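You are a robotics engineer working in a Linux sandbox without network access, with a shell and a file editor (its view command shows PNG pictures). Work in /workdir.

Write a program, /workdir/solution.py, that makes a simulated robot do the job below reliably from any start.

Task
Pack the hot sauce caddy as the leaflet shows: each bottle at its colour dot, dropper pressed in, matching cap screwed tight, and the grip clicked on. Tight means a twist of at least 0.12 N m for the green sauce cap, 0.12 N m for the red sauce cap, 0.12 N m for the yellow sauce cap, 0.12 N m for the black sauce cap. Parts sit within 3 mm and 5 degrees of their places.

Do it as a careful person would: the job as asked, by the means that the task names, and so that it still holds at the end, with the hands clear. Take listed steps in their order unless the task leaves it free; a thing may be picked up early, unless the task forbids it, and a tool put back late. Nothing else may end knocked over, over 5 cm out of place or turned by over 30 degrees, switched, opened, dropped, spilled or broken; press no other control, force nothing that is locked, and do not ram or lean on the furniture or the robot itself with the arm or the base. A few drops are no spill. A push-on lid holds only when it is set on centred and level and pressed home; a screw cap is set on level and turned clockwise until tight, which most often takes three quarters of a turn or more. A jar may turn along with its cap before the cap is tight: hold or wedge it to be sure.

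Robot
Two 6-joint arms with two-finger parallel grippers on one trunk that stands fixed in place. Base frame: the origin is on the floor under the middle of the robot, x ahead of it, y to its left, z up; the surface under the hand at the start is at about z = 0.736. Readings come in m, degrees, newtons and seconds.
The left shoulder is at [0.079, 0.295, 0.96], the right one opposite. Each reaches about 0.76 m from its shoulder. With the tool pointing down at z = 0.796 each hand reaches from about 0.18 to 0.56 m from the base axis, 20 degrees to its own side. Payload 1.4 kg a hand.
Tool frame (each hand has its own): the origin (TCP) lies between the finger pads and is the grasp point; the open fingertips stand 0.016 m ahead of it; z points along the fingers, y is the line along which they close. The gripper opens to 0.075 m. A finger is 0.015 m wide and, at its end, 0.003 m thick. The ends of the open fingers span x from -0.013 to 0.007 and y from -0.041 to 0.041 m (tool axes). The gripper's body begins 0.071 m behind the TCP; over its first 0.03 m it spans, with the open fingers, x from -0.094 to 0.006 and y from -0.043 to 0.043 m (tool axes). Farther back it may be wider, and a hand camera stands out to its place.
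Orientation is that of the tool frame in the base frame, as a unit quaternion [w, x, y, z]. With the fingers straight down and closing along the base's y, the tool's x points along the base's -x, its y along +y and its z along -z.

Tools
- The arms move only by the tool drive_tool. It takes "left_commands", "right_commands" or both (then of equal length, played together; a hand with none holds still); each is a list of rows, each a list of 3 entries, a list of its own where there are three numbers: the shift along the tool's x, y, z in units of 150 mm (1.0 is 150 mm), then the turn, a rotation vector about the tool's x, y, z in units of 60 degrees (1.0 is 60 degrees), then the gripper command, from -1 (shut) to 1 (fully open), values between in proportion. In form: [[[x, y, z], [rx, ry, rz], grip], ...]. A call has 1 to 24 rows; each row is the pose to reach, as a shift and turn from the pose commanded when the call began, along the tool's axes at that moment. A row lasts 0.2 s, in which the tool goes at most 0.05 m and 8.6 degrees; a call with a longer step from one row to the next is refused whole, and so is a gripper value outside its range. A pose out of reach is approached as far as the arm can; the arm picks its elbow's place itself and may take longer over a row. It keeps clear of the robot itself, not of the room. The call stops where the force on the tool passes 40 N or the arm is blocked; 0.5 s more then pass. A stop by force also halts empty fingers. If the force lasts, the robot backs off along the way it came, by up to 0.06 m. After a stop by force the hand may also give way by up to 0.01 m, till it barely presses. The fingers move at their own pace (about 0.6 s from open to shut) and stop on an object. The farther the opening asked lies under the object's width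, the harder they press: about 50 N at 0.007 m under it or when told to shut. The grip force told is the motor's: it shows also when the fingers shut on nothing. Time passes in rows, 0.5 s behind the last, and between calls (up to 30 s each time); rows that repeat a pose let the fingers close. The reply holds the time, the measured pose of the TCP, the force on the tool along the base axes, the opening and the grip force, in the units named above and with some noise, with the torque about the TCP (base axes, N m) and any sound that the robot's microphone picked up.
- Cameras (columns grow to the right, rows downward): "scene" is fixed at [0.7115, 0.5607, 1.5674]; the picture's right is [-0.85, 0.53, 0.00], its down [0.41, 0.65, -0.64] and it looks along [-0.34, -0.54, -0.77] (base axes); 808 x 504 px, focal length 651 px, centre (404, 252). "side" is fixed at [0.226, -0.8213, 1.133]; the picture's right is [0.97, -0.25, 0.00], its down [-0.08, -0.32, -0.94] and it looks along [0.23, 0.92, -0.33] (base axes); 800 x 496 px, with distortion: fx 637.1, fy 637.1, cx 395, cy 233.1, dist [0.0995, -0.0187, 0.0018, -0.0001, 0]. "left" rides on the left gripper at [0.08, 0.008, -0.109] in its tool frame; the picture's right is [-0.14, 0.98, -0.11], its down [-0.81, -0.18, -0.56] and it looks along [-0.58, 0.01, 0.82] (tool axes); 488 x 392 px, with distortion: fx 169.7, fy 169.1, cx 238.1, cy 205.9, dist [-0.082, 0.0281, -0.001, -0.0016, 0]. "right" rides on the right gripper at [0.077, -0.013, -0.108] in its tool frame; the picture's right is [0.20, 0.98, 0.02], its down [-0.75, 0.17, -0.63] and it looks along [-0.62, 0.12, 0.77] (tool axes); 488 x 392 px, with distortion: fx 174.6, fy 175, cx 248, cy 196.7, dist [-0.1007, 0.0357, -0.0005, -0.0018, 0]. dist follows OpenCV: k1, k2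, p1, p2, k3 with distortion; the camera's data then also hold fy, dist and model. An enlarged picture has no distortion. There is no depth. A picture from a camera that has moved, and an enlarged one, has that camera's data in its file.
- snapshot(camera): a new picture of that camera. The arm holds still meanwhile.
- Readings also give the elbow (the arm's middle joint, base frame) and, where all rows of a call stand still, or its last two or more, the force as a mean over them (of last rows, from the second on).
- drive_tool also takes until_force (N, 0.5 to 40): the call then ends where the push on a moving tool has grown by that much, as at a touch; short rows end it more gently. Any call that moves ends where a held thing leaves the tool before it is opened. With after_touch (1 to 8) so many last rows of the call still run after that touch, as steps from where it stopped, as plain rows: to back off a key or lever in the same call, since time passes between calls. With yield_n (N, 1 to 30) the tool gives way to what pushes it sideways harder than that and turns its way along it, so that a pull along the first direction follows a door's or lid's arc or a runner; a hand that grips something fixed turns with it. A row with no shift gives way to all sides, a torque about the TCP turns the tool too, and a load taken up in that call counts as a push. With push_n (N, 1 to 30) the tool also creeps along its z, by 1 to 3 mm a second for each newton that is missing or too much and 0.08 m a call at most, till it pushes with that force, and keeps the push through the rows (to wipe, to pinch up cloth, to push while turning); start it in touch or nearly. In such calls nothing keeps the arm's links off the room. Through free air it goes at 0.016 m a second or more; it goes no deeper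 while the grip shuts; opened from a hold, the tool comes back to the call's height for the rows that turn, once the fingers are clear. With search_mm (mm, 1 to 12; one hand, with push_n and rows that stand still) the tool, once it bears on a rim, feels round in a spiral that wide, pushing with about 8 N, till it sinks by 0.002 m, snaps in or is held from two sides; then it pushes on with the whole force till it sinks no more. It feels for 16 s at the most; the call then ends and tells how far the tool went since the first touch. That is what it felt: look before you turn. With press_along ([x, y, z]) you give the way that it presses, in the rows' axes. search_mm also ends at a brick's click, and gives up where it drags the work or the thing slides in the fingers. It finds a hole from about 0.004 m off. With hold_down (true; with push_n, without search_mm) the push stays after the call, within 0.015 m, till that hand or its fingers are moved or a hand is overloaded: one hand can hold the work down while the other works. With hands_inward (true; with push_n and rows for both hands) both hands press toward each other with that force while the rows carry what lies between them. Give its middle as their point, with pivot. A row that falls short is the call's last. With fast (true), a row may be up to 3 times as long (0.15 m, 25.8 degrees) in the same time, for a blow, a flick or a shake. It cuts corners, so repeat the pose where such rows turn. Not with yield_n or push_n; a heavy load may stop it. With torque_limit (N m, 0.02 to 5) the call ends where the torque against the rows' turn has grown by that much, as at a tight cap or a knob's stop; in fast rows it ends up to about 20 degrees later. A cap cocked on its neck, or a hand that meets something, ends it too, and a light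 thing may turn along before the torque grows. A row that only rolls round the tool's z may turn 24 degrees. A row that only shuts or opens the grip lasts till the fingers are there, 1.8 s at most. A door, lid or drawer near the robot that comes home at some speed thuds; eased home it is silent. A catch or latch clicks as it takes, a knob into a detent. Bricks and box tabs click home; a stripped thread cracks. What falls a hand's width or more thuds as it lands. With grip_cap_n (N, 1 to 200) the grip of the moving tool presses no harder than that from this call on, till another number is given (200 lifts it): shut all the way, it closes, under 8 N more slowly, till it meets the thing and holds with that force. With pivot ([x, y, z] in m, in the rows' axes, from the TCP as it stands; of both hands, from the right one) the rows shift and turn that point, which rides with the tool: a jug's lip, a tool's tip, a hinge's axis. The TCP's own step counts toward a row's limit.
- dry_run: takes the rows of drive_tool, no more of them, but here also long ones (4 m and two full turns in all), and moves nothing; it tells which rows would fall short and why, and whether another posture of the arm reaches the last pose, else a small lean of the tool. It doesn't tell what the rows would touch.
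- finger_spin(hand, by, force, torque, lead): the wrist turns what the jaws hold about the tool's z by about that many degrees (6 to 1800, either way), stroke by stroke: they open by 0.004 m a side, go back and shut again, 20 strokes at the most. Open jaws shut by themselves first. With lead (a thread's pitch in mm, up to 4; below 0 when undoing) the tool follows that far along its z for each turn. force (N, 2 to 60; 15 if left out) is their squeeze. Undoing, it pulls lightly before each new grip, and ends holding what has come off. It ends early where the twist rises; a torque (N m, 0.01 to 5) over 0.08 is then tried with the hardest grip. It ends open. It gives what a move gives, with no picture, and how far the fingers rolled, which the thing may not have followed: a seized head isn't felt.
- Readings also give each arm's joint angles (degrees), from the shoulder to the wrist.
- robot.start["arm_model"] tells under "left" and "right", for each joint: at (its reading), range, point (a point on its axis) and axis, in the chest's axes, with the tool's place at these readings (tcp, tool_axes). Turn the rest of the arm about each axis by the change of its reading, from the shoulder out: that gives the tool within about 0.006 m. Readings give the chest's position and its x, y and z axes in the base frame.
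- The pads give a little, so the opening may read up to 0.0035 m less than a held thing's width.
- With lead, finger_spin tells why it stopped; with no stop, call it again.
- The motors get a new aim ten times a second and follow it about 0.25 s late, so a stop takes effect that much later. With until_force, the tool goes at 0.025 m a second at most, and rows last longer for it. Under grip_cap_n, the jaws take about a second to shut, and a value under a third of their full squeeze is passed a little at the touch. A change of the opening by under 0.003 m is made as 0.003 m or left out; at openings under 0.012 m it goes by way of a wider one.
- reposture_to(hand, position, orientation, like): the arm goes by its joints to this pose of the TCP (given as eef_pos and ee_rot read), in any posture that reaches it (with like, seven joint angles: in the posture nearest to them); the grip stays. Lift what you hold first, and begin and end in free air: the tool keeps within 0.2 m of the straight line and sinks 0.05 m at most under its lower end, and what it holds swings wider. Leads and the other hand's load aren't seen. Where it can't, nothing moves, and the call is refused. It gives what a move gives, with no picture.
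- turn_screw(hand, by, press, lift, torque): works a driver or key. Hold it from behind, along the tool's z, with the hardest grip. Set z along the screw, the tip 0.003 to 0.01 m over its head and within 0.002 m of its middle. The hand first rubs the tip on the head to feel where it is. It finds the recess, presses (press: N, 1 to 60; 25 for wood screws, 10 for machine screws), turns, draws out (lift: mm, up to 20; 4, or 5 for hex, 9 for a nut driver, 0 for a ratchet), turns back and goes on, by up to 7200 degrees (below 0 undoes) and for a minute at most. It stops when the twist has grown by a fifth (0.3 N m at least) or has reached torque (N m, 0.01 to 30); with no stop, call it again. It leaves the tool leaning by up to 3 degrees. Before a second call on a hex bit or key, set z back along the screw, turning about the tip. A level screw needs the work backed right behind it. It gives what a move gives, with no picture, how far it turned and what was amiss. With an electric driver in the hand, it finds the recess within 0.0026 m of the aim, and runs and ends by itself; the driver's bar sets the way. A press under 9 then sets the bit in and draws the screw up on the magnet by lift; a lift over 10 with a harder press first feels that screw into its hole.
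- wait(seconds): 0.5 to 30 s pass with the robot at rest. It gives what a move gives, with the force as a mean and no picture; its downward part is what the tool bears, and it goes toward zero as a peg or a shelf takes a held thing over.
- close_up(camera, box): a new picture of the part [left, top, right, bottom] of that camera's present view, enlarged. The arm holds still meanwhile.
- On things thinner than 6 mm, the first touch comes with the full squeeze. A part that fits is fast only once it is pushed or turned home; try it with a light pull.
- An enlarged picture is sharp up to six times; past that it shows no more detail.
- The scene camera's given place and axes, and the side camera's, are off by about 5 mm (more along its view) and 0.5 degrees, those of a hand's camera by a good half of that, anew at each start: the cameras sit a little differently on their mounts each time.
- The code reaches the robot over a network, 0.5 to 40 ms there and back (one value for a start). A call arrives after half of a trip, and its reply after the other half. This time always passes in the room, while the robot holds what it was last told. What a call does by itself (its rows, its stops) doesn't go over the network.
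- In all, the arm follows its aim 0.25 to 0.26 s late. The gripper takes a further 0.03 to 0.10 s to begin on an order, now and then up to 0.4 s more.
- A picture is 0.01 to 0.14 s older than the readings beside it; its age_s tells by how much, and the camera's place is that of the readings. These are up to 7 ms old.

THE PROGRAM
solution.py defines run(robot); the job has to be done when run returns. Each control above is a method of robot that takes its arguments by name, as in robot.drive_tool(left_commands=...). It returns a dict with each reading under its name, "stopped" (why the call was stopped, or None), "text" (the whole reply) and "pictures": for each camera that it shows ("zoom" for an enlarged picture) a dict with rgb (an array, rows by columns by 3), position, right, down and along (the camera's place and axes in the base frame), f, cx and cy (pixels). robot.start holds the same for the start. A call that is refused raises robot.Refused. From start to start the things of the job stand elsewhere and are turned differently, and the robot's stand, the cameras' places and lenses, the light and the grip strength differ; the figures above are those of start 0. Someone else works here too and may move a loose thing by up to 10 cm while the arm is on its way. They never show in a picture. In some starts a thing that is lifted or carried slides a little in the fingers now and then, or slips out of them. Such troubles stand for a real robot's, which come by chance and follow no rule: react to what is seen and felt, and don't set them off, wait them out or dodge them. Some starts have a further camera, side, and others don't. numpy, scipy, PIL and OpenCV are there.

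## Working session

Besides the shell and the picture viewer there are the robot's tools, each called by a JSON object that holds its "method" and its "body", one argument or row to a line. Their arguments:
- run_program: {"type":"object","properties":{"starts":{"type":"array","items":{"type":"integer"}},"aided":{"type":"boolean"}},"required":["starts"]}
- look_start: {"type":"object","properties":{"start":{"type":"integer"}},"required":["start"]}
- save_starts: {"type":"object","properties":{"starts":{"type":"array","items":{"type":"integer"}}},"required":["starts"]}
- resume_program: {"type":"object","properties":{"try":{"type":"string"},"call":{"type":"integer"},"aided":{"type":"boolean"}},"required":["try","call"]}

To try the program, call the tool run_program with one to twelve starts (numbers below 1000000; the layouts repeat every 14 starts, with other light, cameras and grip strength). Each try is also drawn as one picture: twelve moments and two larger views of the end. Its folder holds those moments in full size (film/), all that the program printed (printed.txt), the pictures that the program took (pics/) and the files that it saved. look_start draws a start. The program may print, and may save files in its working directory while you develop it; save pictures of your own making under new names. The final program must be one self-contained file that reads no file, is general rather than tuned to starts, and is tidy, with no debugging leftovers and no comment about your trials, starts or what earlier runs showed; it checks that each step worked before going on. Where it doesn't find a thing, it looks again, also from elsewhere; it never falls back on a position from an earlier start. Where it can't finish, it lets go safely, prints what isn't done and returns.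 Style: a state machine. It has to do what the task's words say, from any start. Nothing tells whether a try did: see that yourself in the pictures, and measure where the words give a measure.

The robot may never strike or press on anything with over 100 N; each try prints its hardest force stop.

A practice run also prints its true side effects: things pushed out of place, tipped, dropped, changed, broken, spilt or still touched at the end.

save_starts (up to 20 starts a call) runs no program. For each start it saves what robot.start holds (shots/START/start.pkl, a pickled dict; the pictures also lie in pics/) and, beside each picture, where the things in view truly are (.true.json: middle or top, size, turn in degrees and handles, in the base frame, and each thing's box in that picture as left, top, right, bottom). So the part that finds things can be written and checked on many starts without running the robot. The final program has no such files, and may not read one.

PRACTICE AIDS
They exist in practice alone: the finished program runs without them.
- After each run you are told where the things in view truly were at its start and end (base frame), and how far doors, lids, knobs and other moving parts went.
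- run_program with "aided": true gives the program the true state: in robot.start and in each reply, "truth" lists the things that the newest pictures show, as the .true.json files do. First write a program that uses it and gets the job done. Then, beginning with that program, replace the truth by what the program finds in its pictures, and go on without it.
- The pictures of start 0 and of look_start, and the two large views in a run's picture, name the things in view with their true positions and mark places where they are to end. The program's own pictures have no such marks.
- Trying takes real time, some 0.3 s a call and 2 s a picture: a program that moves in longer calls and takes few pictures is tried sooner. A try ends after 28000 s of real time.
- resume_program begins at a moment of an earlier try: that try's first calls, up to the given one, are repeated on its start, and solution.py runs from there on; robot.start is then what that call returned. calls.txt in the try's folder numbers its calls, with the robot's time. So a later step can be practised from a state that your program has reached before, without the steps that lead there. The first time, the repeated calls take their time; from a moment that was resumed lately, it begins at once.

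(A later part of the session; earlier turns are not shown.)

```bash
cd /workdir && cat src/50_station.py src/55_search.py
```

```text
# ---------------------------------------------------------------- the robot and what it knows of the table

GOOD_FIT = 0.64


class Station:
    """The arms, the cameras and the estimate of where everything is."""

    def __init__(self, robot):
        self.robot, self.estimator = robot, Estimator()
        self.arms = [Arm(self, side) for side in ("left", "right")]
        self.cameras = {arm.side: Camera(robot, arm.side, arm.mount) for arm in self.arms}
        for name, picture in robot.start["pictures"].items():
            if name not in self.cameras:
                frame = Frame(self.estimator, None, camera_pose(picture), spread(7, 7, 0.5, 0.5))
                self.cameras[name] = Camera(robot, name, frame)
        self.table = Frame(self.estimator, None, pose(p=(0, 0, 0.738)), spread(0, 9, 0, 0))
        self.trunk = Body(trunk_shape(), Frame(self.estimator))
        self.parts, self.sounds, self.spots, self.mishaps = [], [], [], []
        self.caddy = self.add(CADDY)
        self.bottles = [self.add(BOTTLE, colour, self.caddy) for colour in COLOURS]
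        self.tall, self.low = self.add(TALL_DIVIDER, base=self.caddy), self.add(LOW_DIVIDER, base=self.caddy)
        self.grip = self.add(GRIP, base=self.tall)
        self.caps = [self.add(CAP, bottle.colour, bottle) for bottle in self.bottles]
        self.boards, self.leaflet = [self.add(PARTS_BOARD), self.add(BOARD)], self.add(LEAFLET)
        self.droppers = [self.add(DROPPER, base=bottle) for bottle in self.bottles]

    def add(self, kind, colour=None, base=None):
        self.parts.append(Part(kind, Frame(self.estimator, self.table), colour, base))
        return self.parts[-1]

    @property
    def scale(self):
        return self.estimator.scale

    @property
    def level(self):
        return self.table.world()[2, 3]

    def call(self, control, **arguments):
        reply = getattr(self.robot, control)(**arguments)
        for arm in self.arms:
            arm.read(reply)
        self.sounds += [str(reply["heard"])] if reply.get("heard") else []
        return reply

    def partner(self, arm):
        return self.arms[arm is self.arms[0]]

    def allows(self, arm, q, path):
        """Whether the robot lets an arm stand at joints while the other goes along a path, with some room to spare."""
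        other, path = self.partner(arm), np.add(path, 1.5 * DEG * np.eye(6)[0])
        way = [*np.linspace(other.aim, path[0] * [0, 1, 1, 1, 1, 1], 5)[1:], *path]
        stay = [*np.linspace(arm.aim, q, 5)[1:], *[q] * len(path)]
        return "the other" not in self.robot.dry_run(**arm.commands(stay), **other.commands(way))["text"]

    def fixed_cameras(self):
        return [camera for camera in self.cameras.values() if not camera.frame.parent]

    def workspace(self, step):
        """A grid on the part of the table that the hands can reach."""
        return corners(np.arange(0.23, 0.75 + step / 2, step), np.arange(-0.58, 0.65 + step / 2, step), (self.level,))

    def known(self):
        return [part for part in self.parts if part.known]

    def blockers(self):
        return self.known() + [body for arm in self.arms for body in (*arm.fingers, arm.palm, arm.wrist, arm)]

    def attach(self, part, parent, sigma, T=None):
        """From now on the part moves with a parent frame."""
        part.frame.place(parent, inv(parent.world()) @ (part.pose if T is None else T), sigma)

    def fit(self, body, views, coarse, blockers):
        """Pulls the estimate being tried to the edges in the views; gives their traces."""
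        stages = [(2 * coarse + 3, (1.5 * coarse + 1, coarse + 0.5))] if coarse else []
        for reach, widths in stages + [(4, (1.8, 1.3, 1.3))]:
            traces = [t for t in (Trace(view, body, blockers) for view in views) if len(t.ids) >= 16]
            for trace in traces:
                trace.search(reach)
            for width in widths if traces else ():
                self.estimator.solve(*map(sum, zip(*(trace.equations(width) for trace in traces))))
        return traces

    def match(self, body, view, blockers):
        """The merit of the best fit of a body in one view, and the state that it leads to."""
        estimator, best = self.estimator, (0, None)
        trace = Trace(view, body, blockers)
        for guess, coarse in [(estimator.kept, 1)] + trace.guesses() if len(trace.ids) >= 16 else ():
            estimator.x = guess
            for fitted in self.fit(body, [view], coarse, blockers):
                merit = fitted.merit - 0.003 * estimator.surprise
                if merit > best[0]:
                    best = merit, estimator.outcome()
        estimator.x = estimator.kept
        return best

    def consensus(self, body, views, blockers):
        """The worth of a body's best fit to several views together, the views that agree, and the estimate."""
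        traces = [t for t in (Trace(view, body, blockers) for view in views) if len(t.ids) >= 24 and t.share > 0.22]
        views = [t.view for t in sorted(traces, key=lambda t: -t.share)]
        estimator, start, best = self.estimator, self.estimator.state(), (0, [], None)
        for lead in range(len(views)):
            merits, agreeing = [], []
            for view in views[lead:] + views[:lead]:
                merit, state = self.match(body, view, blockers)
                merits.append(merit)
                if merit >= GOOD_FIT:
                    estimator.restore(state)
                    agreeing.append(view)
                elif not agreeing:
                    break
            worth = np.maximum(np.subtract(merits, 0.5), 0).sum()
            if agreeing and worth > best[0]:
                best = worth, agreeing, estimator.x
            estimator.restore(start)
            if min(merits) > GOOD_FIT + 0.1:
                break
        return best

    def locate(self, body, views, least=1, others=(), blockers=None, standard=0.0):
        """Fits a body to the views that bear it out, if there are enough, and tells how many do.

        Unless it fits very well, other poses are tried for it too, and taken if they fit clearly better.
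        """
        blockers, estimator, frame = self.blockers() if blockers is None else blockers, self.estimator, body.frame
        worth, agreeing, x = self.consensus(body, views, blockers)
        if len(others) and (len(agreeing) < 2 or worth < 0.39 * len(agreeing)):
            kept, worth = frame.T, 1.12 * worth
            for T in others:
                frame.T = inv(frame.parent.world()) @ T
                rival = self.consensus(body, views, blockers)
                if rival[0] > worth:
                    debug("  rival %.2f > %.2f" % (rival[0], worth))  # DEV
                    kept, (worth, agreeing, x) = frame.T, rival
            frame.T = kept
        first = [t for t in (Trace(view, body, blockers) for view in views) if len(t.ids) >= 24 and t.share > 0.22]  # DEV
        traces = []
        if len(agreeing) >= least:
            estimator.x = x
            traces = self.fit(body, agreeing, 0, blockers)
            traces = traces if sum(trace.merit - standard for trace in traces) > 0 else []
        debug_fit(self, body, first, traces)  # DEV
        estimator.restore(estimator.outcome() if traces else estimator.state())
        estimator.commit()
        return len(traces)

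    def hidden(self, points, eye, body=None, grow=0.0):
        """Whether something that is known, other than a body, lies between each point and the eye."""
        return np.any([other.hides(points, eye, grow) for other in self.blockers() if other is not body], 0)

    def colours(self, points, views, body=None):
        """The colours that the views show at the points."""
        found = [np.zeros((0, 3))]
        for view in views:
            pixels = view.project(points)[0]
            x, y = pixels[view.inside(pixels) & ~self.hidden(points, view.eye, body)].round().astype(int).T
            found.append(view.rgb[y, x])
        return np.vstack(found)

    def doubt(self, body, camera):
        """The standard deviation of a body's place as a camera would see it."""
        M = body.frame.twist() - camera.frame.twist()
        M = M[:3] - cross_matrix(body.centre) @ M[3:]
        M = cross_matrix(unit(body.centre - camera.frame.world()[:3, 3])) @ M
        return np.sqrt(np.linalg.eigvalsh(M @ self.estimator.P @ M.T)[-1])

    def photograph(self, body, taken, cameras=None):
        """Close views of a body from every camera that can see it; views already taken are used again."""
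        outline = apply(body.sized, body.shape.vertices)
        points = apply(body.sized, body.kind.cloud[::len(body.kind.cloud) // 40 + 1])
        views = []
        for camera in cameras or self.cameras.values():
            eye, pad = camera.frame.world()[:3, 3], 3 * self.doubt(body, camera) + 6 * MM
            box = camera.box_around(outline, pad)
            if box is None or self.hidden(points, eye, body).mean() > 0.85:
                continue
            wanted = camera.f * camera.size[0] / (box[2] - box[0])
            fitting = [view for view in taken if view.frame is camera.frame and view.f > 0.7 * wanted
                       and view.inside(view.project(outline)[0], pad * view.f / norm(body.centre - eye)).all()]
            views.append(fitting[0] if fitting else camera.shoot(box))
        taken += views
        return views

    def look(self, *parts):
        """Locates parts near where they are thought to be; tells for each how many cameras saw it."""
        taken = []
        return [self.locate(part, self.photograph(part, taken), others=self.rivals(part),
                            standard=0.78 * (part.kind.small and part.frame.parent is self.table)) for part in parts]

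    def rivals(self, part):
        """Other poses that a part may have: slid in the fingers, or for a dropper under a hand, the other way up."""
        if part.frame.parent not in self.arms:
            close = min(norm(arm.world()[:3, 3] - part.centre) for arm in self.arms) < 0.1
            return part.flips()[1:] if part.kind is DROPPER and close and not part.entered else []
        pinch = part.frame.parent.world() @ pose(p=PAD)
        turns = np.array([-22, -13, -6, 6, 13, 22] if not part.kind.small else [-14, 14]) * DEG
        return [*(pinch @ pose(rot(1, turns)) @ inv(pinch) @ part.pose), shifted(part.pose, -7 * MM * UP)]

    def find_mouth(self, part):
        """Takes a hollow part's mouth to be where it looks darkest; tells whether that turns the part over.

        A mouth that no camera faces counts as somewhat darker than its rim.
        """
        views, poses, darkness = self.photograph(part, []), part.flips(), []
        for T in poses:
            shades = [[self.colours(apply(T, points * MM * part.scale), [view], part).max(1) for points in part.kind.mouth]
                      for view in views if unit(view.eye - T[:3, 3]) @ T[:3, 2] < -0.35]
            ratios = [(np.median(rim) + 10) / (np.median(inner) + 10) for inner, rim in shades if len(inner) * len(rim) > 40]
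            darkness.append(np.mean(ratios or [1.45]))
            debug("mouth", part, "tilt %.0f" % (tilt_of(T) / DEG), *("%.2f" % r for r in ratios))  # DEV
        part.frame.T, part.unsure = inv(part.frame.parent.world()) @ poses[np.argmax(darkness)], not np.ptp(darkness)
        return np.argmax(darkness) > 0

    def calibrate_mount(self, arm):
        """Finds where a hand's camera truly sits from how it sees the fingers."""
        camera = self.cameras[arm.side]
        outline = Body(fingers_outline(arm.gap / MM), arm)
        view = camera.shoot(camera.box_around(apply(outline.pose, outline.shape.points), 0.012))
        return self.locate(outline, [view], blockers=())


# ---------------------------------------------------------------- searching

class Search:
    """Looks for things all over the table, in one wide view from each camera. The arms hold still meanwhile."""

    def __init__(self, station):
        self.station, self.refuted = station, []
        points = np.vstack([station.workspace(0.04) + height * UP for height in (0, 0.16)])
        self.views = [view for view in (camera.panorama(points) for camera in station.cameras.values()) if view]

    def score(self, part, poses, shifts, grain, views, outline=True):
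        """How much the views look like the part at each sized pose under each shift."""
        kind, total, middles = part.kind, 0, apply(poses, [part.shape.centre])[:, 0]
        for view in views:
            shrink = max(1, round(0.45 * grain * view.f / np.median(norm(middles - view.eye))))
            tints = view.tinted(shrink, part.colour or kind.tint)
            score = view.sample(tints, shrink, apply(poses, kind.core), 0, shifts)
            if outline:
                toward = unit(np.einsum("ij,ijk->ik", view.eye - middles, poses[:, :3, :3]))
                angles = np.round(np.array([heading(toward), np.arcsin(toward[:, 2])]).T / (10 * DEG)).astype(int)
                points, tangents = np.swapaxes([part.shape.sketch(*a) for a in angles.tolist()], 0, 1)
                points, ahead = apply(poses, points), apply(poses, points + MM * tangents)
                across = heading(view.project(ahead)[0] - view.project(points)[0]) / np.pi + 0.5
                layers = np.round(across * view.BINS) % view.BINS
                edges = view.sample(view.ridges(shrink), shrink, points, layers, shifts)
                score = np.sqrt(np.clip(score, 0.02, 0.5) * 2) * (edges + 0.03)
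            total = total + score
        return total / (len(views) + 0.5)

    @staticmethod
    def variants(part, rests):
        """The sized poses in which a part can rest over the origin, at every yaw that looks different.

        Of yaws that look alike, it is the one nearest to the part's last. What isn't packed faces the robot.
        """
        kind, scale, poses = part.kind, part.scale, []
        for R in rests:
            T = kind.resting(R, scale, kind.shape.centre) * [scale, scale, scale, 1]
            span = 2 * np.pi / (len(kind.turns) if abs(R[2, 2]) > 0.99 else 1)
            reach = norm(apply(T, kind.shape.vertices)[:, :2]).max()
            yaws = np.linspace(-span / 2, span / 2, int(0.7 * span * reach / kind.grain) + 1, False)
            poses += list(pose(rot(2, heading(part.pose[:3, 0]) + yaws)) @ T)
        return np.array([T for T in poses if kind.grasps or abs(heading(T[:3, 0])) < 40 * DEG])

    def best(self, part, poses, shifts, grain, views, count=1):
        """The best scores among shifted poses, with the poses; none of them close to a better one."""
        load = [other for other in self.station.parts if other is part or other.rides_on([part]) and not other.kind.small]
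        scores = np.mean([self.score(each, poses @ inv(part.sized) @ each.sized, shifts, grain, views) for each in load], 0)
        poses, scores = shifted(poses, shifts[scores.argmax(1)]), scores.max(1)
        middles, found = apply(poses, [part.shape.centre])[:, 0], []
        while len(found) < count and scores.max() > -np.inf:
            k = scores.argmax()
            found.append((scores[k], poses[k]))
            scores[norm(middles - middles[k]) < 3 * grain + 0.005] = -np.inf
        return found

    def refine(self, part, T, views):
        """The best score near a sized pose, and the best pose; for a small part, one for each way it can rest."""
        kind, middle, steps = part.kind, apply(T, [part.shape.centre]), np.arange(-2, 3)
        if kind.small:
            views = [view for view in views if view.inside(view.project(middle)[0])[0]
                     and not self.station.hidden(middle, view.eye)[0]] or views
            shifts = corners(2 * steps, 2 * steps, np.arange(6) * 2.5) * MM + [*middle[0, :2], self.station.level]
            scores, poses = zip(*(self.best(part, shifted(self.variants(part, [R]), shifts[0]), shifts - shifts[0],
                                            kind.grain, views)[0] for R in kind.rests))
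            return max(scores[0], 0.9 * max(scores)), poses
        for grain in kind.grain * np.array((0.6,) if kind.grasps else (1, 0.7, 0.45, 0.25)):
            moves = steps * grain / 2
            yaws = np.add.outer(moves[1:4] / part.radius, (0, np.pi) if kind.round else 0).ravel()
            shifts = corners(moves, moves, moves[1:4] if kind.grasps else (0,))
            score, T = self.best(part, pose(rot(2, yaws), middle) @ shifted(T, -middle), shifts, grain, views)[0]
        return score, [T]

    def candidates(self, part, rests, views):
        """Likely scores and sized poses of a part that rests on the table or on a board."""
        kind, station = part.kind, self.station
        tiles, steps = station.workspace(8 * kind.grain), (np.arange(8) - 3.5) * kind.grain
        tiles = tiles[(tiles[:, 0] > 0.55) & (np.abs(tiles[:, 1]) < 0.4)] if kind is LEAFLET else tiles
        shifts = corners(steps, steps, (0,) if kind in GROUNDED else (0, BOARD_TOP * MM * station.scale))
        variants = self.variants(part, rests)
        specks = pose(np.eye(3) * 0.01, tiles + apply(variants[0], kind.core).mean(0) * UP)
        tints = self.score(part, specks, shifts, kind.grain, views, outline=False).max(1)
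        poses = shifted(variants, tiles[tints >= 0.15 * tints.max(), None]).reshape(-1, 4, 4)
        rough = [T for _, T in self.best(part, poses, shifts, kind.grain, views, 40) if self.vacant(part, T)]
        return [self.refine(part, T, views) for T in rough[:24 if kind.grasps else 5]]

    def vacant(self, part, T):
        """Whether a part at a sized pose would stay out of the things that are known."""
        points = apply(T, np.vstack([part.kind.core, [part.shape.centre]]))
        return all(other.shape.distance(apply(inv(other.sized), points)).min() > 0 for other in self.station.known()
                   if other.kind.grasps or part.kind in GROUNDED)

    def outline(self, board):
        """Finds the sides of the board on which bottles and caps stand, as the clearest straight edges round them."""
        station, half = self.station, board.shape.vertices.max(0) * board.scale
        spots = [part.spot() for part in station.bottles + station.caps if part.found]
        spots = [spot for spot in spots if spot[2] > station.level + half[2] / 2]
        if not spots:
            return False
        T = pose(p=(*np.mean(spots, 0)[:2], station.level))
        sides, reach = np.full(4, 0.08), np.arange(50, 240, 1.5) * MM
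        for span, count in ((42, 29), (3, 7), (0.8, 5)):
            yaws, scores = np.linspace(-span, span, count) * DEG, np.zeros((count, 4, len(reach)))
            for k, view in itertools.product(range(4), self.views):
                frames = T @ pose(rot(2, yaws + k * np.pi / 2))
                points = apply(frames, corners(reach, np.linspace(-sides[k - 1], sides[k - 3], 18)[1:-1], half[2:]))
                inner, outer = (np.float32(view.project(points + by * frames[:, None, :3, 0])[0]) for by in (-0.002, 0.002))
                change = np.subtract(*(cv2.remap(view.tone, p, None, cv2.INTER_LINEAR) for p in (inner, outer)))
                seen = view.shows(inner) & view.shows(outer)
                for flags, some in zip(seen, points):
                    flags[flags] = ~station.hidden(some[flags], view.eye, board, 4 * MM)
                change = (change * seen[..., None]).reshape(count, len(reach), -1, 3).mean(2)
                scores[:, k] += np.sqrt(norm(change) + 4) * (reach > apply(inv(frames), spots)[..., :1].max(1))
            best = scores.max(2).sum(1).argmax()
            T, sides = T @ pose(rot(2, yaws[best])), reach[scores[best].argmax(1)]
        station.attach(board, station.table, spread(3, 0, 0, 2), T @ pose(p=(*(sides[:2] - sides[2:]) / 2, 0)))
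        board.offset = np.diag([*(sides[:2] + sides[2:]) / (2 * half[:2]), 1, 1])
        return True

    def confirm(self, part, poses):
        """If close views bear out a part at one of some sized poses, it is found and located there."""
        station = self.station
        T, *others = np.array(poses) / [*[part.scale] * 3, 1]
        sigma = spread(3, 3, 0.15 / part.radius, 0.2 / part.radius)
        if part.kind in GROUNDED:
            T[2, 3], sigma = station.level, spread(3, 0, 0, 2) if station.known() else spread(20, 0, 0, 5)
            turned = heading((inv(part.pose) @ T)[:3, 0])
            others = [T @ pose(rot(2, -np.copysign(np.pi / 2, turned)))]
        standard, last = max((0.79 if station.known() else 0.85) - 0.03 * part.misses, 0.7), part.pose
        station.attach(part, station.table, sigma, T)
        part.found = True
        if part.colour:
            colours = station.colours(apply(part.sized, part.kind.core), self.views, part)
            part.found = max(COLOURS, key=lambda colour: likeness(colours, colour).sum()) == part.colour
        if part.found and part.kind.grasps:
            views = station.photograph(part, [])
            least = min(sum(Trace(view, part, station.blockers()).share > 0.55 for view in views) // 2, 1 + part.kind.small)
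            part.found = station.locate(part, views, least + 1, others, standard=standard) > 0
        if not part.found:
            station.attach(part, station.table, sigma, last)
        elif part.kind.mouth:
            station.find_mouth(part)

    def find(self, part):
        """Finds a part wherever it stands or lies. Until something is known, the cameras don't agree closely."""
        if part.kind is BOARD:
            part.found = self.outline(part)
            return
        groups = [self.views] if self.station.known() else [[view] for view in self.views]
        upright, *others = part.kind.rests
        for rests in [[upright]] + [others] * (len(others) > 0 and not part.kind.small):
            found = [candidate for views in groups for candidate in self.candidates(part, rests, views)]
            found = [(score, poses) for score, poses in found if score > 0.1 and not any(
                kind is part.kind and norm(place - poses[0][:3, 3]) < 0.01 for kind, place in self.refuted)]
            for score, poses in sorted(found, key=lambda candidate: -candidate[0])[:3]:
                debug("candidate", part, "%.2f" % score, poses[0][:3, 3] / MM)  # DEV
                self.confirm(part, poses)
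                if part.found:
                    part.misses = 0
                    return
                if not part.colour:
                    self.refuted.append((part.kind, poses[0][:3, 3]))
        part.misses += 1
```

```bash
cd /workdir && cat src/30_kit.py
```

```text
# ---------------------------------------------------------------- the kit (mm at its nominal size)

COLOURS = ("green", "red", "yellow", "black")
CELLS = ((-1, -1), (1, -1), (-1, 1), (1, 1))
FLOOR, RIM, DOT_X, DOT_Y = 7.0, 54.6, 30.5, 27.5
MOUTH, SCREWED_DOWN, HEAD_TOP, BOARD_TOP = 138.0, 124.0, 176.0, 10.0
DOTS = np.vstack([6 * circle(6) + (DOT_X, DOT_Y, FLOOR + 0.3), 4 * circle(3) @ rot(0, np.pi / 2) + (34, 60.3, 35)]) * MM


def mirrored(half):
    return half + [(-x, z) for x, z in half[::-1]]


def caddy_shape():
    x, y, inner_x, inner_y, groove, half_slot = 66, 60, 58.1, 52.1, 3.9, 3.4
    shape = Shape(5).plate(mirrored([(x, 0), (x, RIM)]), 2 * y).solid(corners((-x, x), (-y, y), (0, FLOOR)))
    for u in (-1, 1):
        shape.solid(corners((u * x, u * (inner_x + groove)), (-y, y), (0, RIM)))
        shape.solid(corners((-x, x), (u * y, u * (inner_y + groove)), (0, RIM)))
    wall = [(inner_x + groove, 0), (inner_x + groove, half_slot), (inner_x, half_slot), (inner_x, inner_y),
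            (half_slot, inner_y), (half_slot, inner_y + groove), (0, inner_y + groove)]
    for cell in CELLS:
        m = np.array([*cell, 1])
        shape.solid(m * corners((inner_x, x), (half_slot, y), (0, RIM)))
        shape.solid(m * corners((half_slot, x), (inner_y, y), (0, RIM)))
        for z in (FLOOR, RIM):
            shape.line(*[m * (*p, z) for p in wall])
        for p in wall[2:5]:
            shape.line(m * (*p, FLOOR), m * (*p, RIM))
        shape.ring(11.9, m * (DOT_X, DOT_Y, FLOOR + 0.1))
        shape.ring(8.8, m * (34, y + 0.1, 35), rot(0, np.pi / 2))
    return shape


def low_divider_shape():
    faces = (-2.95, 2.95)
    shape = Shape(3).plate(mirrored([(55.3, 0), (55.3, 45.6), (3.7, 45.6), (3.7, 22)]), 5.9)
    for u in (-1, 1):
        shape.solid(corners((u * 55.3, u * 3.7), faces, (0, 45.6)))
    return shape.solid(corners((-55.3, 55.3), faces, (0, 22)))


def tall_divider_shape():
    faces = (-2.95, 2.95)
    outline = [(3.6, 23.8), (3.6, 0), (61.3, 0), (61.3, 49.7), (24.8, 150), (24.8, HEAD_TOP)]
    shape = Shape(4).plate(mirrored(outline), 5.9)
    for u in (-1, 1):
        shape.solid(corners((u * 61.3, u * 3.6), faces, (0, 49.7)))
    shape.solid([(x, y, z) for x, z in mirrored([(61.3, 23.8)] + outline[3:5]) for y in faces])
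    return shape.solid(corners((-24.8, 24.8), faces, (49.7, HEAD_TOP)))


def grip_shape():
    return Shape(3).block(83.6, 21.6, 23.4)


def bottle_shape():
    shape = Shape(3).lathe([(20.9, 0), (21.4, 5), (21.6, 18)]).lathe([(22.2, 18), (22.2, 58)])
    shape.lathe([(21.7, 58), (21.7, 73), (19.8, 84), (12.6, 104)]).lathe([(12.6, 104), (10.6, 114.3)])
    shape.lathe([(10.5, 118), (10.5, MOUTH)], outlined=False)
    return shape.rings((21.1, 0.9), (22.2, 18), (22.2, 24.3), (22.2, 51.7), (22.2, 58), (10.6, 114.3))


def cap_shape():
    profile = [(13.9, 0), (13.9, 27.8), (12.15, 29.9)]
    return Shape(1.5).lathe(profile).rings(*profile, (11.5, 0))


def dropper_shape():
    shape = Shape(1.2).lathe([(5.4, 0), (6.9, 2.5), (6.9, 5.8)]).lathe([(10.2, 5.8), (10.2, 8.8)])
    shape.lathe([(6.4, 8.8), (6.4, 16), (4.9, 17.5)])
    return shape.rings((10.2, 5.8), (10.2, 8.8), (6.4, 16), (1.4, 17.5))


def board_shape():
    return Shape(8).block(268, 218, BOARD_TOP)


def parts_board_shape():
    shape = Shape(6).block(268, 208, BOARD_TOP)
    for x in (24, 40, 92, 108):
        shape.block(7.6, 86, 15.5, (x, BOARD_TOP))
    for y in (-75, -25, 25, 75):
        for radius in (7.2, 11):
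            shape.ring(radius, (-101, y, BOARD_TOP + 8))
        shape.solid(np.vstack([10.8 * circle(12) + (-101, y, BOARD_TOP + z) for z in (0, 8)]))
    return shape


def leaflet_shape():
    sheet = [(0, -208, 0), (0, 208, 0), (152, 208, 264), (152, -208, 264)]
    return Shape(12, scaled=False).line(*sheet, sheet[0]).solid(np.vstack([sheet, np.add(sheet, (8, 0, 0))]))


# ---------------------------------------------------------------- the robot (mm; the hand in the tool's axes)

def trunk_shape():
    return Shape(50, scaled=False).solid(corners((-100, 168), (-470, 470), (700, 878)))


def finger_shape(u):
    """One finger, from its inner face outward."""
    m = np.array([1, u, 1])
    tip, middle = corners((7, -6), (0, 3), (16,)), corners((7.5, -33), (0, 7), (-12,))
    root = corners((9, -62), (0, 20), (-40,))
    shape = Shape(2, scaled=False).solid(m * np.vstack([tip, middle])).solid(m * np.vstack([middle, root]))
    return shape.solid(m * corners((9, -93), (0, 26), (-39, -68)))


def fingers_outline(gap):
    """The edges of the fingers that their own camera sees against the room."""
    shape = Shape(2, scaled=False).solid(corners((8, -94), (-45, 45), (-62, -90)))
    for edge in ([(7.1, 2, 11.2), (7.6, 6.35, -14.9), (9.5, 18.9, -47.7)],
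                 [(4, 0.2, 15.6), (-6.05, -0.2, 14.15), (-29.1, 0.4, -12.3)]):
        for u in (-1, 1):
            shape.line(*[(x, u * (y + gap / 2), z) for x, y, z in edge])
    return shape


def palm_shape():
    shape = Shape(3, scaled=False).solid(corners((7, -94), (-44, 44), (-64, -89)))
    shape.solid(np.vstack([30 * circle(12) + (-44, 0, z) for z in (-85, -215)]))
    return shape.solid(corners((-65, -90), (-16, 16), (-85, -116)))


def wrist_shape():
    """The motors behind the hand, which don't roll with it; about the axis of the roll."""
    shape = Shape(3, scaled=False).solid(corners((-32, 32), (-34, 34), (-205, -275)))
    return shape.solid(np.vstack([33 * circle(12)[:, ::-1] + (x, 0, z) for x in (-25, -88) for z in (-177, -187)]))


def camera_shape(mount):
    """The hand camera on its stalk."""
    box = corners((-13, 13), (-13, 13), (-4, -28)) @ mount[:3, :3].T + mount[:3, 3] / MM
    section = corners((0,), (-8, 8), (-8, 8))
    stalk = np.vstack([section + box.mean(0), section + (-40, 0, box.mean(0)[2])])
    return Shape(3, scaled=False).solid(box).solid(stalk)


# ---------------------------------------------------------------- how each kind of part rests and is held

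DOWN = np.diag([-1.0, 1.0, -1.0])
PAD = np.array([0.5, 0, 10]) * MM
FINGERTIP = np.array([(7.1, 0, 11.2), (4, 0, 15.6), (0, 0, 16), (-6, 0, 14.2)])
SLANTS = np.array([-30, -20, -10, 0, 10, 20, 30, 38, 45, 52]) * DEG


class Grasp:
    """The fingertips' place on a part (mm), the tool's slant about the closing axis, and the width held."""

    def __init__(self, point, slant, width, turn=0.0, cost=0.0, rest=np.eye(3)):
        self.point, self.slant, self.width = rest.T @ point * MM, slant, width * MM
        self.R, self.cost = rest.T @ rot(2, turn) @ DOWN @ rot(1, -slant), cost

    def tool(self, scale):
        return pose(self.R, self.point * scale - self.R @ PAD)


def from_above(x, y, lowest, width, turn=0.0, cost=0.0, slants=SLANTS, rest=np.eye(3)):
    """Grasps whose fingertips reach down to a given height on the part, as it is turned when it rests."""
    return [Grasp((x, y, lowest + ((FINGERTIP - PAD / MM) @ [np.sin(s), 0, np.cos(s)]).max()), s, width, turn,
                  cost + 1.2 * (s - 0.15) ** 2, rest) for s in slants]


def edgewise(xs, height, lowest):
    """Grasps across the height of a part that lies on its side."""
    return [grasp for x in xs for turn in (0, np.pi)
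            for grasp in from_above(x, -height / 2, lowest, height, turn, 2, SLANTS[1:], lying(90, 0))]


def from_aside(z, width, depth, turn=0.0, cost=2.0):
    """Grasps across a part's axis, for one that doesn't stand upright."""
    return [Grasp(rot(2, turn) @ [depth * np.sin(s), 0, z], s, width, turn, cost)
            for s in np.arange(-180, 180, 10) * DEG]


def lying(tilt, axis=1):
    return rot(axis, tilt * DEG)


class Kind:
    """A shape with its symmetric turns about z, and the ways it can be held and can rest.

    It is searched for in steps of its grain; its core is some points inside it that show its tint.
    If it is hollow, its mouth is some points in the opening and some on the rim round it.
    """

    def __init__(self, name, shape, turns, grain, tint, core, weight=0.0, grasps=(), rests=(), mouth=()):
        self.name, self.shape, self.weight, self.grasps, self.mouth = name, shape, weight, grasps, mouth
        self.grain, self.tint, self.core = grain * MM, tint, corners(*core) * MM
        self.round, self.turns = turns > 2, pose(rot(2, np.arange(turns) * 2 * np.pi / turns))
        self.cloud, self.height = shape.cloud(max(12 * MM, shape.radius / 9)), shape.vertices[:, 2].max()
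        self.rests, self.small, self.rise = [np.eye(3), *rests], shape.radius < 0.03, 0.015 if self.round else 0.024

    def resting(self, R, scale, middle):
        """The pose, turned by R, that has a middle point over the origin and the lowest point level with it."""
        p = -R @ middle
        p[2] = -(self.shape.vertices @ R[2]).min()
        return pose(R, p * scale)


CADDY = Kind("caddy", caddy_shape(), 2, 8, "dark wood", ((-45, 0, 45), (-40, 0, 40), (25,)), 2.6,
             [g for x in (-40, -20, 20, 40) for g in from_above(x, 56, 24, 7.9, 0, abs(x) / 100)
              + from_above(x, -56, 24, 7.9, 0, abs(x) / 100)
              + from_above(62, x * 0.85, 24, 7.9, np.pi / 2, abs(x) / 100)
              + from_above(-62, x * 0.85, 24, 7.9, np.pi / 2, abs(x) / 100)])
LOW_DIVIDER = Kind("low divider", low_divider_shape(), 2, 4.5, "pale wood", ((-40, -20, 20, 40), (0,), (33,)), 0.2,
                   [g for x, z in ((17, 23), (32, 25), (47, 28)) for u in (-1, 1)
                    for g in from_above(u * x, 0, z, 5.9, 0, (x - 17) / 60, np.r_[-38 * DEG, SLANTS, 58 * DEG])]
                   + edgewise((-18, 18), 45.6, -2), [lying(90, 0), lying(90)])
TALL_DIVIDER = Kind("tall divider", tall_divider_shape(), 2, 5.5, "pale wood", ((-15, 15), (0,), (60, 150)), 0.7,
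                    from_above(0, 0, 140, 5.9) + from_above(0, 0, 152, 49.6, np.pi / 2, 0.6)
                    + from_aside(163, 49.6, -4, np.pi / 2), [lying(90, 0)])
GRIP = Kind("grip", grip_shape(), 2, 5, "dark wood", ((-33, -11, 11, 33), (-5, 5), (14,)), 0.3,
            from_above(0, 0, 5, 21.6) + from_aside(12, 21.6, 0) + edgewise((0,), 23.4, -6),
            [lying(90, 0), lying(90), lying(180)], [corners(range(-20, 21, 5), y, (0,)) for y in ((0,), (-7, 7))])
BOTTLE = Kind("bottle", bottle_shape(), 24, 5.5, None, ((-7, 7), (-7, 7), (78, 98)), 2.2,
              from_above(0, 0, 118, 22.4, slants=np.r_[SLANTS, 60 * DEG, 68 * DEG]) + from_aside(66, 42.7, 6),
              [lying(91)])
SHOULDER_GRASPS = [Grasp((-2, 0, 109), -s * DEG, 28.5) for s in (84, 80, 75, 68, 60, 52)]
CAPPED_GRASPS = from_above(0, 0, SCREWED_DOWN + 12, 27.8)
CAP_GRASPS = from_above(0, 0, 15, 27.8, slants=np.array([0, 7, 14, 21, 28, 36, 44]) * DEG)
CAP = Kind("cap", cap_shape(), 24, 3.5, None, ((-7, 7), (-7, 7), (8, 23)), 0.05,
           from_above(0, 0, 12, 27.8) + from_aside(17, 27.8, 1), [lying(90), lying(180)],
           [8 * circle(12), 12.7 * circle(24)])
DROPPER = Kind("dropper", dropper_shape(), 24, 2.5, "white", ((-4, 4), (-4, 4), (8, 14)), 0.02,
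               from_above(0, 0, 10.2, 12.8) + from_aside(7.3, 20.4, -1), [lying(50), lying(122)])
BOARD = Kind("board", board_shape(), 2, 10, "pale wood", ((-110, 0, 110), (-85, 85), (9,)))
PARTS_BOARD = Kind("parts board", parts_board_shape(), 1, 10, "pale wood", ((-120, 0, 120), (-90, 90), (9,)))
LEAFLET = Kind("leaflet", leaflet_shape(), 1, 16, "white", ((0,), (-200, -100, 0, 100, 200), (0,)))
LEAFLET.core = np.vstack([LEAFLET.core + share * np.array([0.152, 0, 0.264]) for share in (0.05, 0.35, 0.85)])
GROUNDED = (CADDY, BOARD, PARTS_BOARD, LEAFLET)


# The height (mm) and turn (degrees) of a seat on its base, how deep the part enters it (mm), how closely it
# is lined up for that (mm), how hard the fingers that hold it may press (N), and whether it clicks home.
Fitting = namedtuple("Fitting", "height turn depth play force clicks")
FITTINGS = {LOW_DIVIDER: Fitting(FLOOR, 90, RIM - FLOOR, 0.45, 8, False),
            TALL_DIVIDER: Fitting(FLOOR, 0, RIM - FLOOR, 0.45, 8, False),
            BOTTLE: Fitting(FLOOR, 0, RIM - FLOOR, 0.8, 0, False),
            DROPPER: Fitting(MOUTH - 5.8, 0, 5.8, 0.5, 18, True),
            CAP: Fitting(130, 0, 11, 0.5, 4, False),
            GRIP: Fitting(HEAD_TOP - 11.5, 0, 11.5, 0.4, 33, True)}


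class Part(Body):
    """A thing on the table, in a hand or fitted to its base."""

    def __init__(self, kind, frame, colour=None, base=None):
        super().__init__(kind.shape, frame)
        self.kind, self.colour, self.base, self.misses = kind, colour, base, 0
        self.place = np.array([0, 0, self.fitting.height if self.fitting else 0.0])
        self.found = self.unsure = self.entered = self.fitted = self.clicked = self.tight = False

    def __str__(self):
        return f"{self.colour} {self.kind.name}" if self.colour else self.kind.name

    @property
    def fitting(self):
        return FITTINGS.get(self.kind)

    @property
    def known(self):
        return self.found and (not self.entered or self.base.known)

    @property
    def done(self):
        return self.tight if self.kind is CAP else self.fitted and self.base is not None

    def rides_on(self, parts):
        """Whether the part is one of some parts, or sits on one of them."""
        return self in parts or (self.entered and self.base.rides_on(parts))

    @property
    def seat(self):
        """The pose that the part is to have on its base."""
        return self.base.pose @ pose(rot(2, self.fitting.turn * DEG), self.place * MM * self.scale)

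    @property
    def releases(self):
        """The heights over its seat at which the part may be let go; the low divider slides home by itself."""
        return np.array([0, 0.012, 0.022] if self.kind is LOW_DIVIDER and not self.entered else [0]) * self.scale

    @property
    def depth(self):
        return self.fitting.depth * MM * self.scale

    @property
    def play(self):
        """How far the part may shift unseen where it rests."""
        if not self.entered:
            return spread(1.5, 0.05, 0.03, 1) if self.kind in GROUNDED else spread(2, 0.3, 0.2, 2)
        return {BOTTLE: spread(1.5, 0.1, 0.1, 0), TALL_DIVIDER: spread(0.3, 0.1, 0.6, 0.2)}.get(
            self.kind, spread(0.1, 0.1, 0.1, 0.1))

    def flips(self):
        """The part's pose, and those turned over in which it has much the same outline."""
        middle = pose(p=self.shape.centre * self.scale)
        return self.pose @ middle @ pose(rot(0, np.arange(0, 360, 180 if self.kind.round else 90) * DEG)) @ inv(middle)

    def spot(self):
        """The place under the part's middle on which it rests."""
        points = apply(self.sized, self.kind.cloud)
        return np.r_[points[:, :2].mean(0), points[:, 2].min()]

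    def misfit(self):
        """How far the part is from its seat: sideways, upward and in tilt."""
        T = inv(self.seat) @ self.pose
        return SimpleNamespace(aside=norm(T[:2, 3]), above=T[2, 3], tilt=tilt_of(T))

    def in_seat(self):
        """Whether the part has at least begun to enter its seat."""
        misfit = self.misfit()
        return misfit.aside < 8 * MM and -0.012 < misfit.above < self.depth and misfit.tilt < 12 * DEG
```

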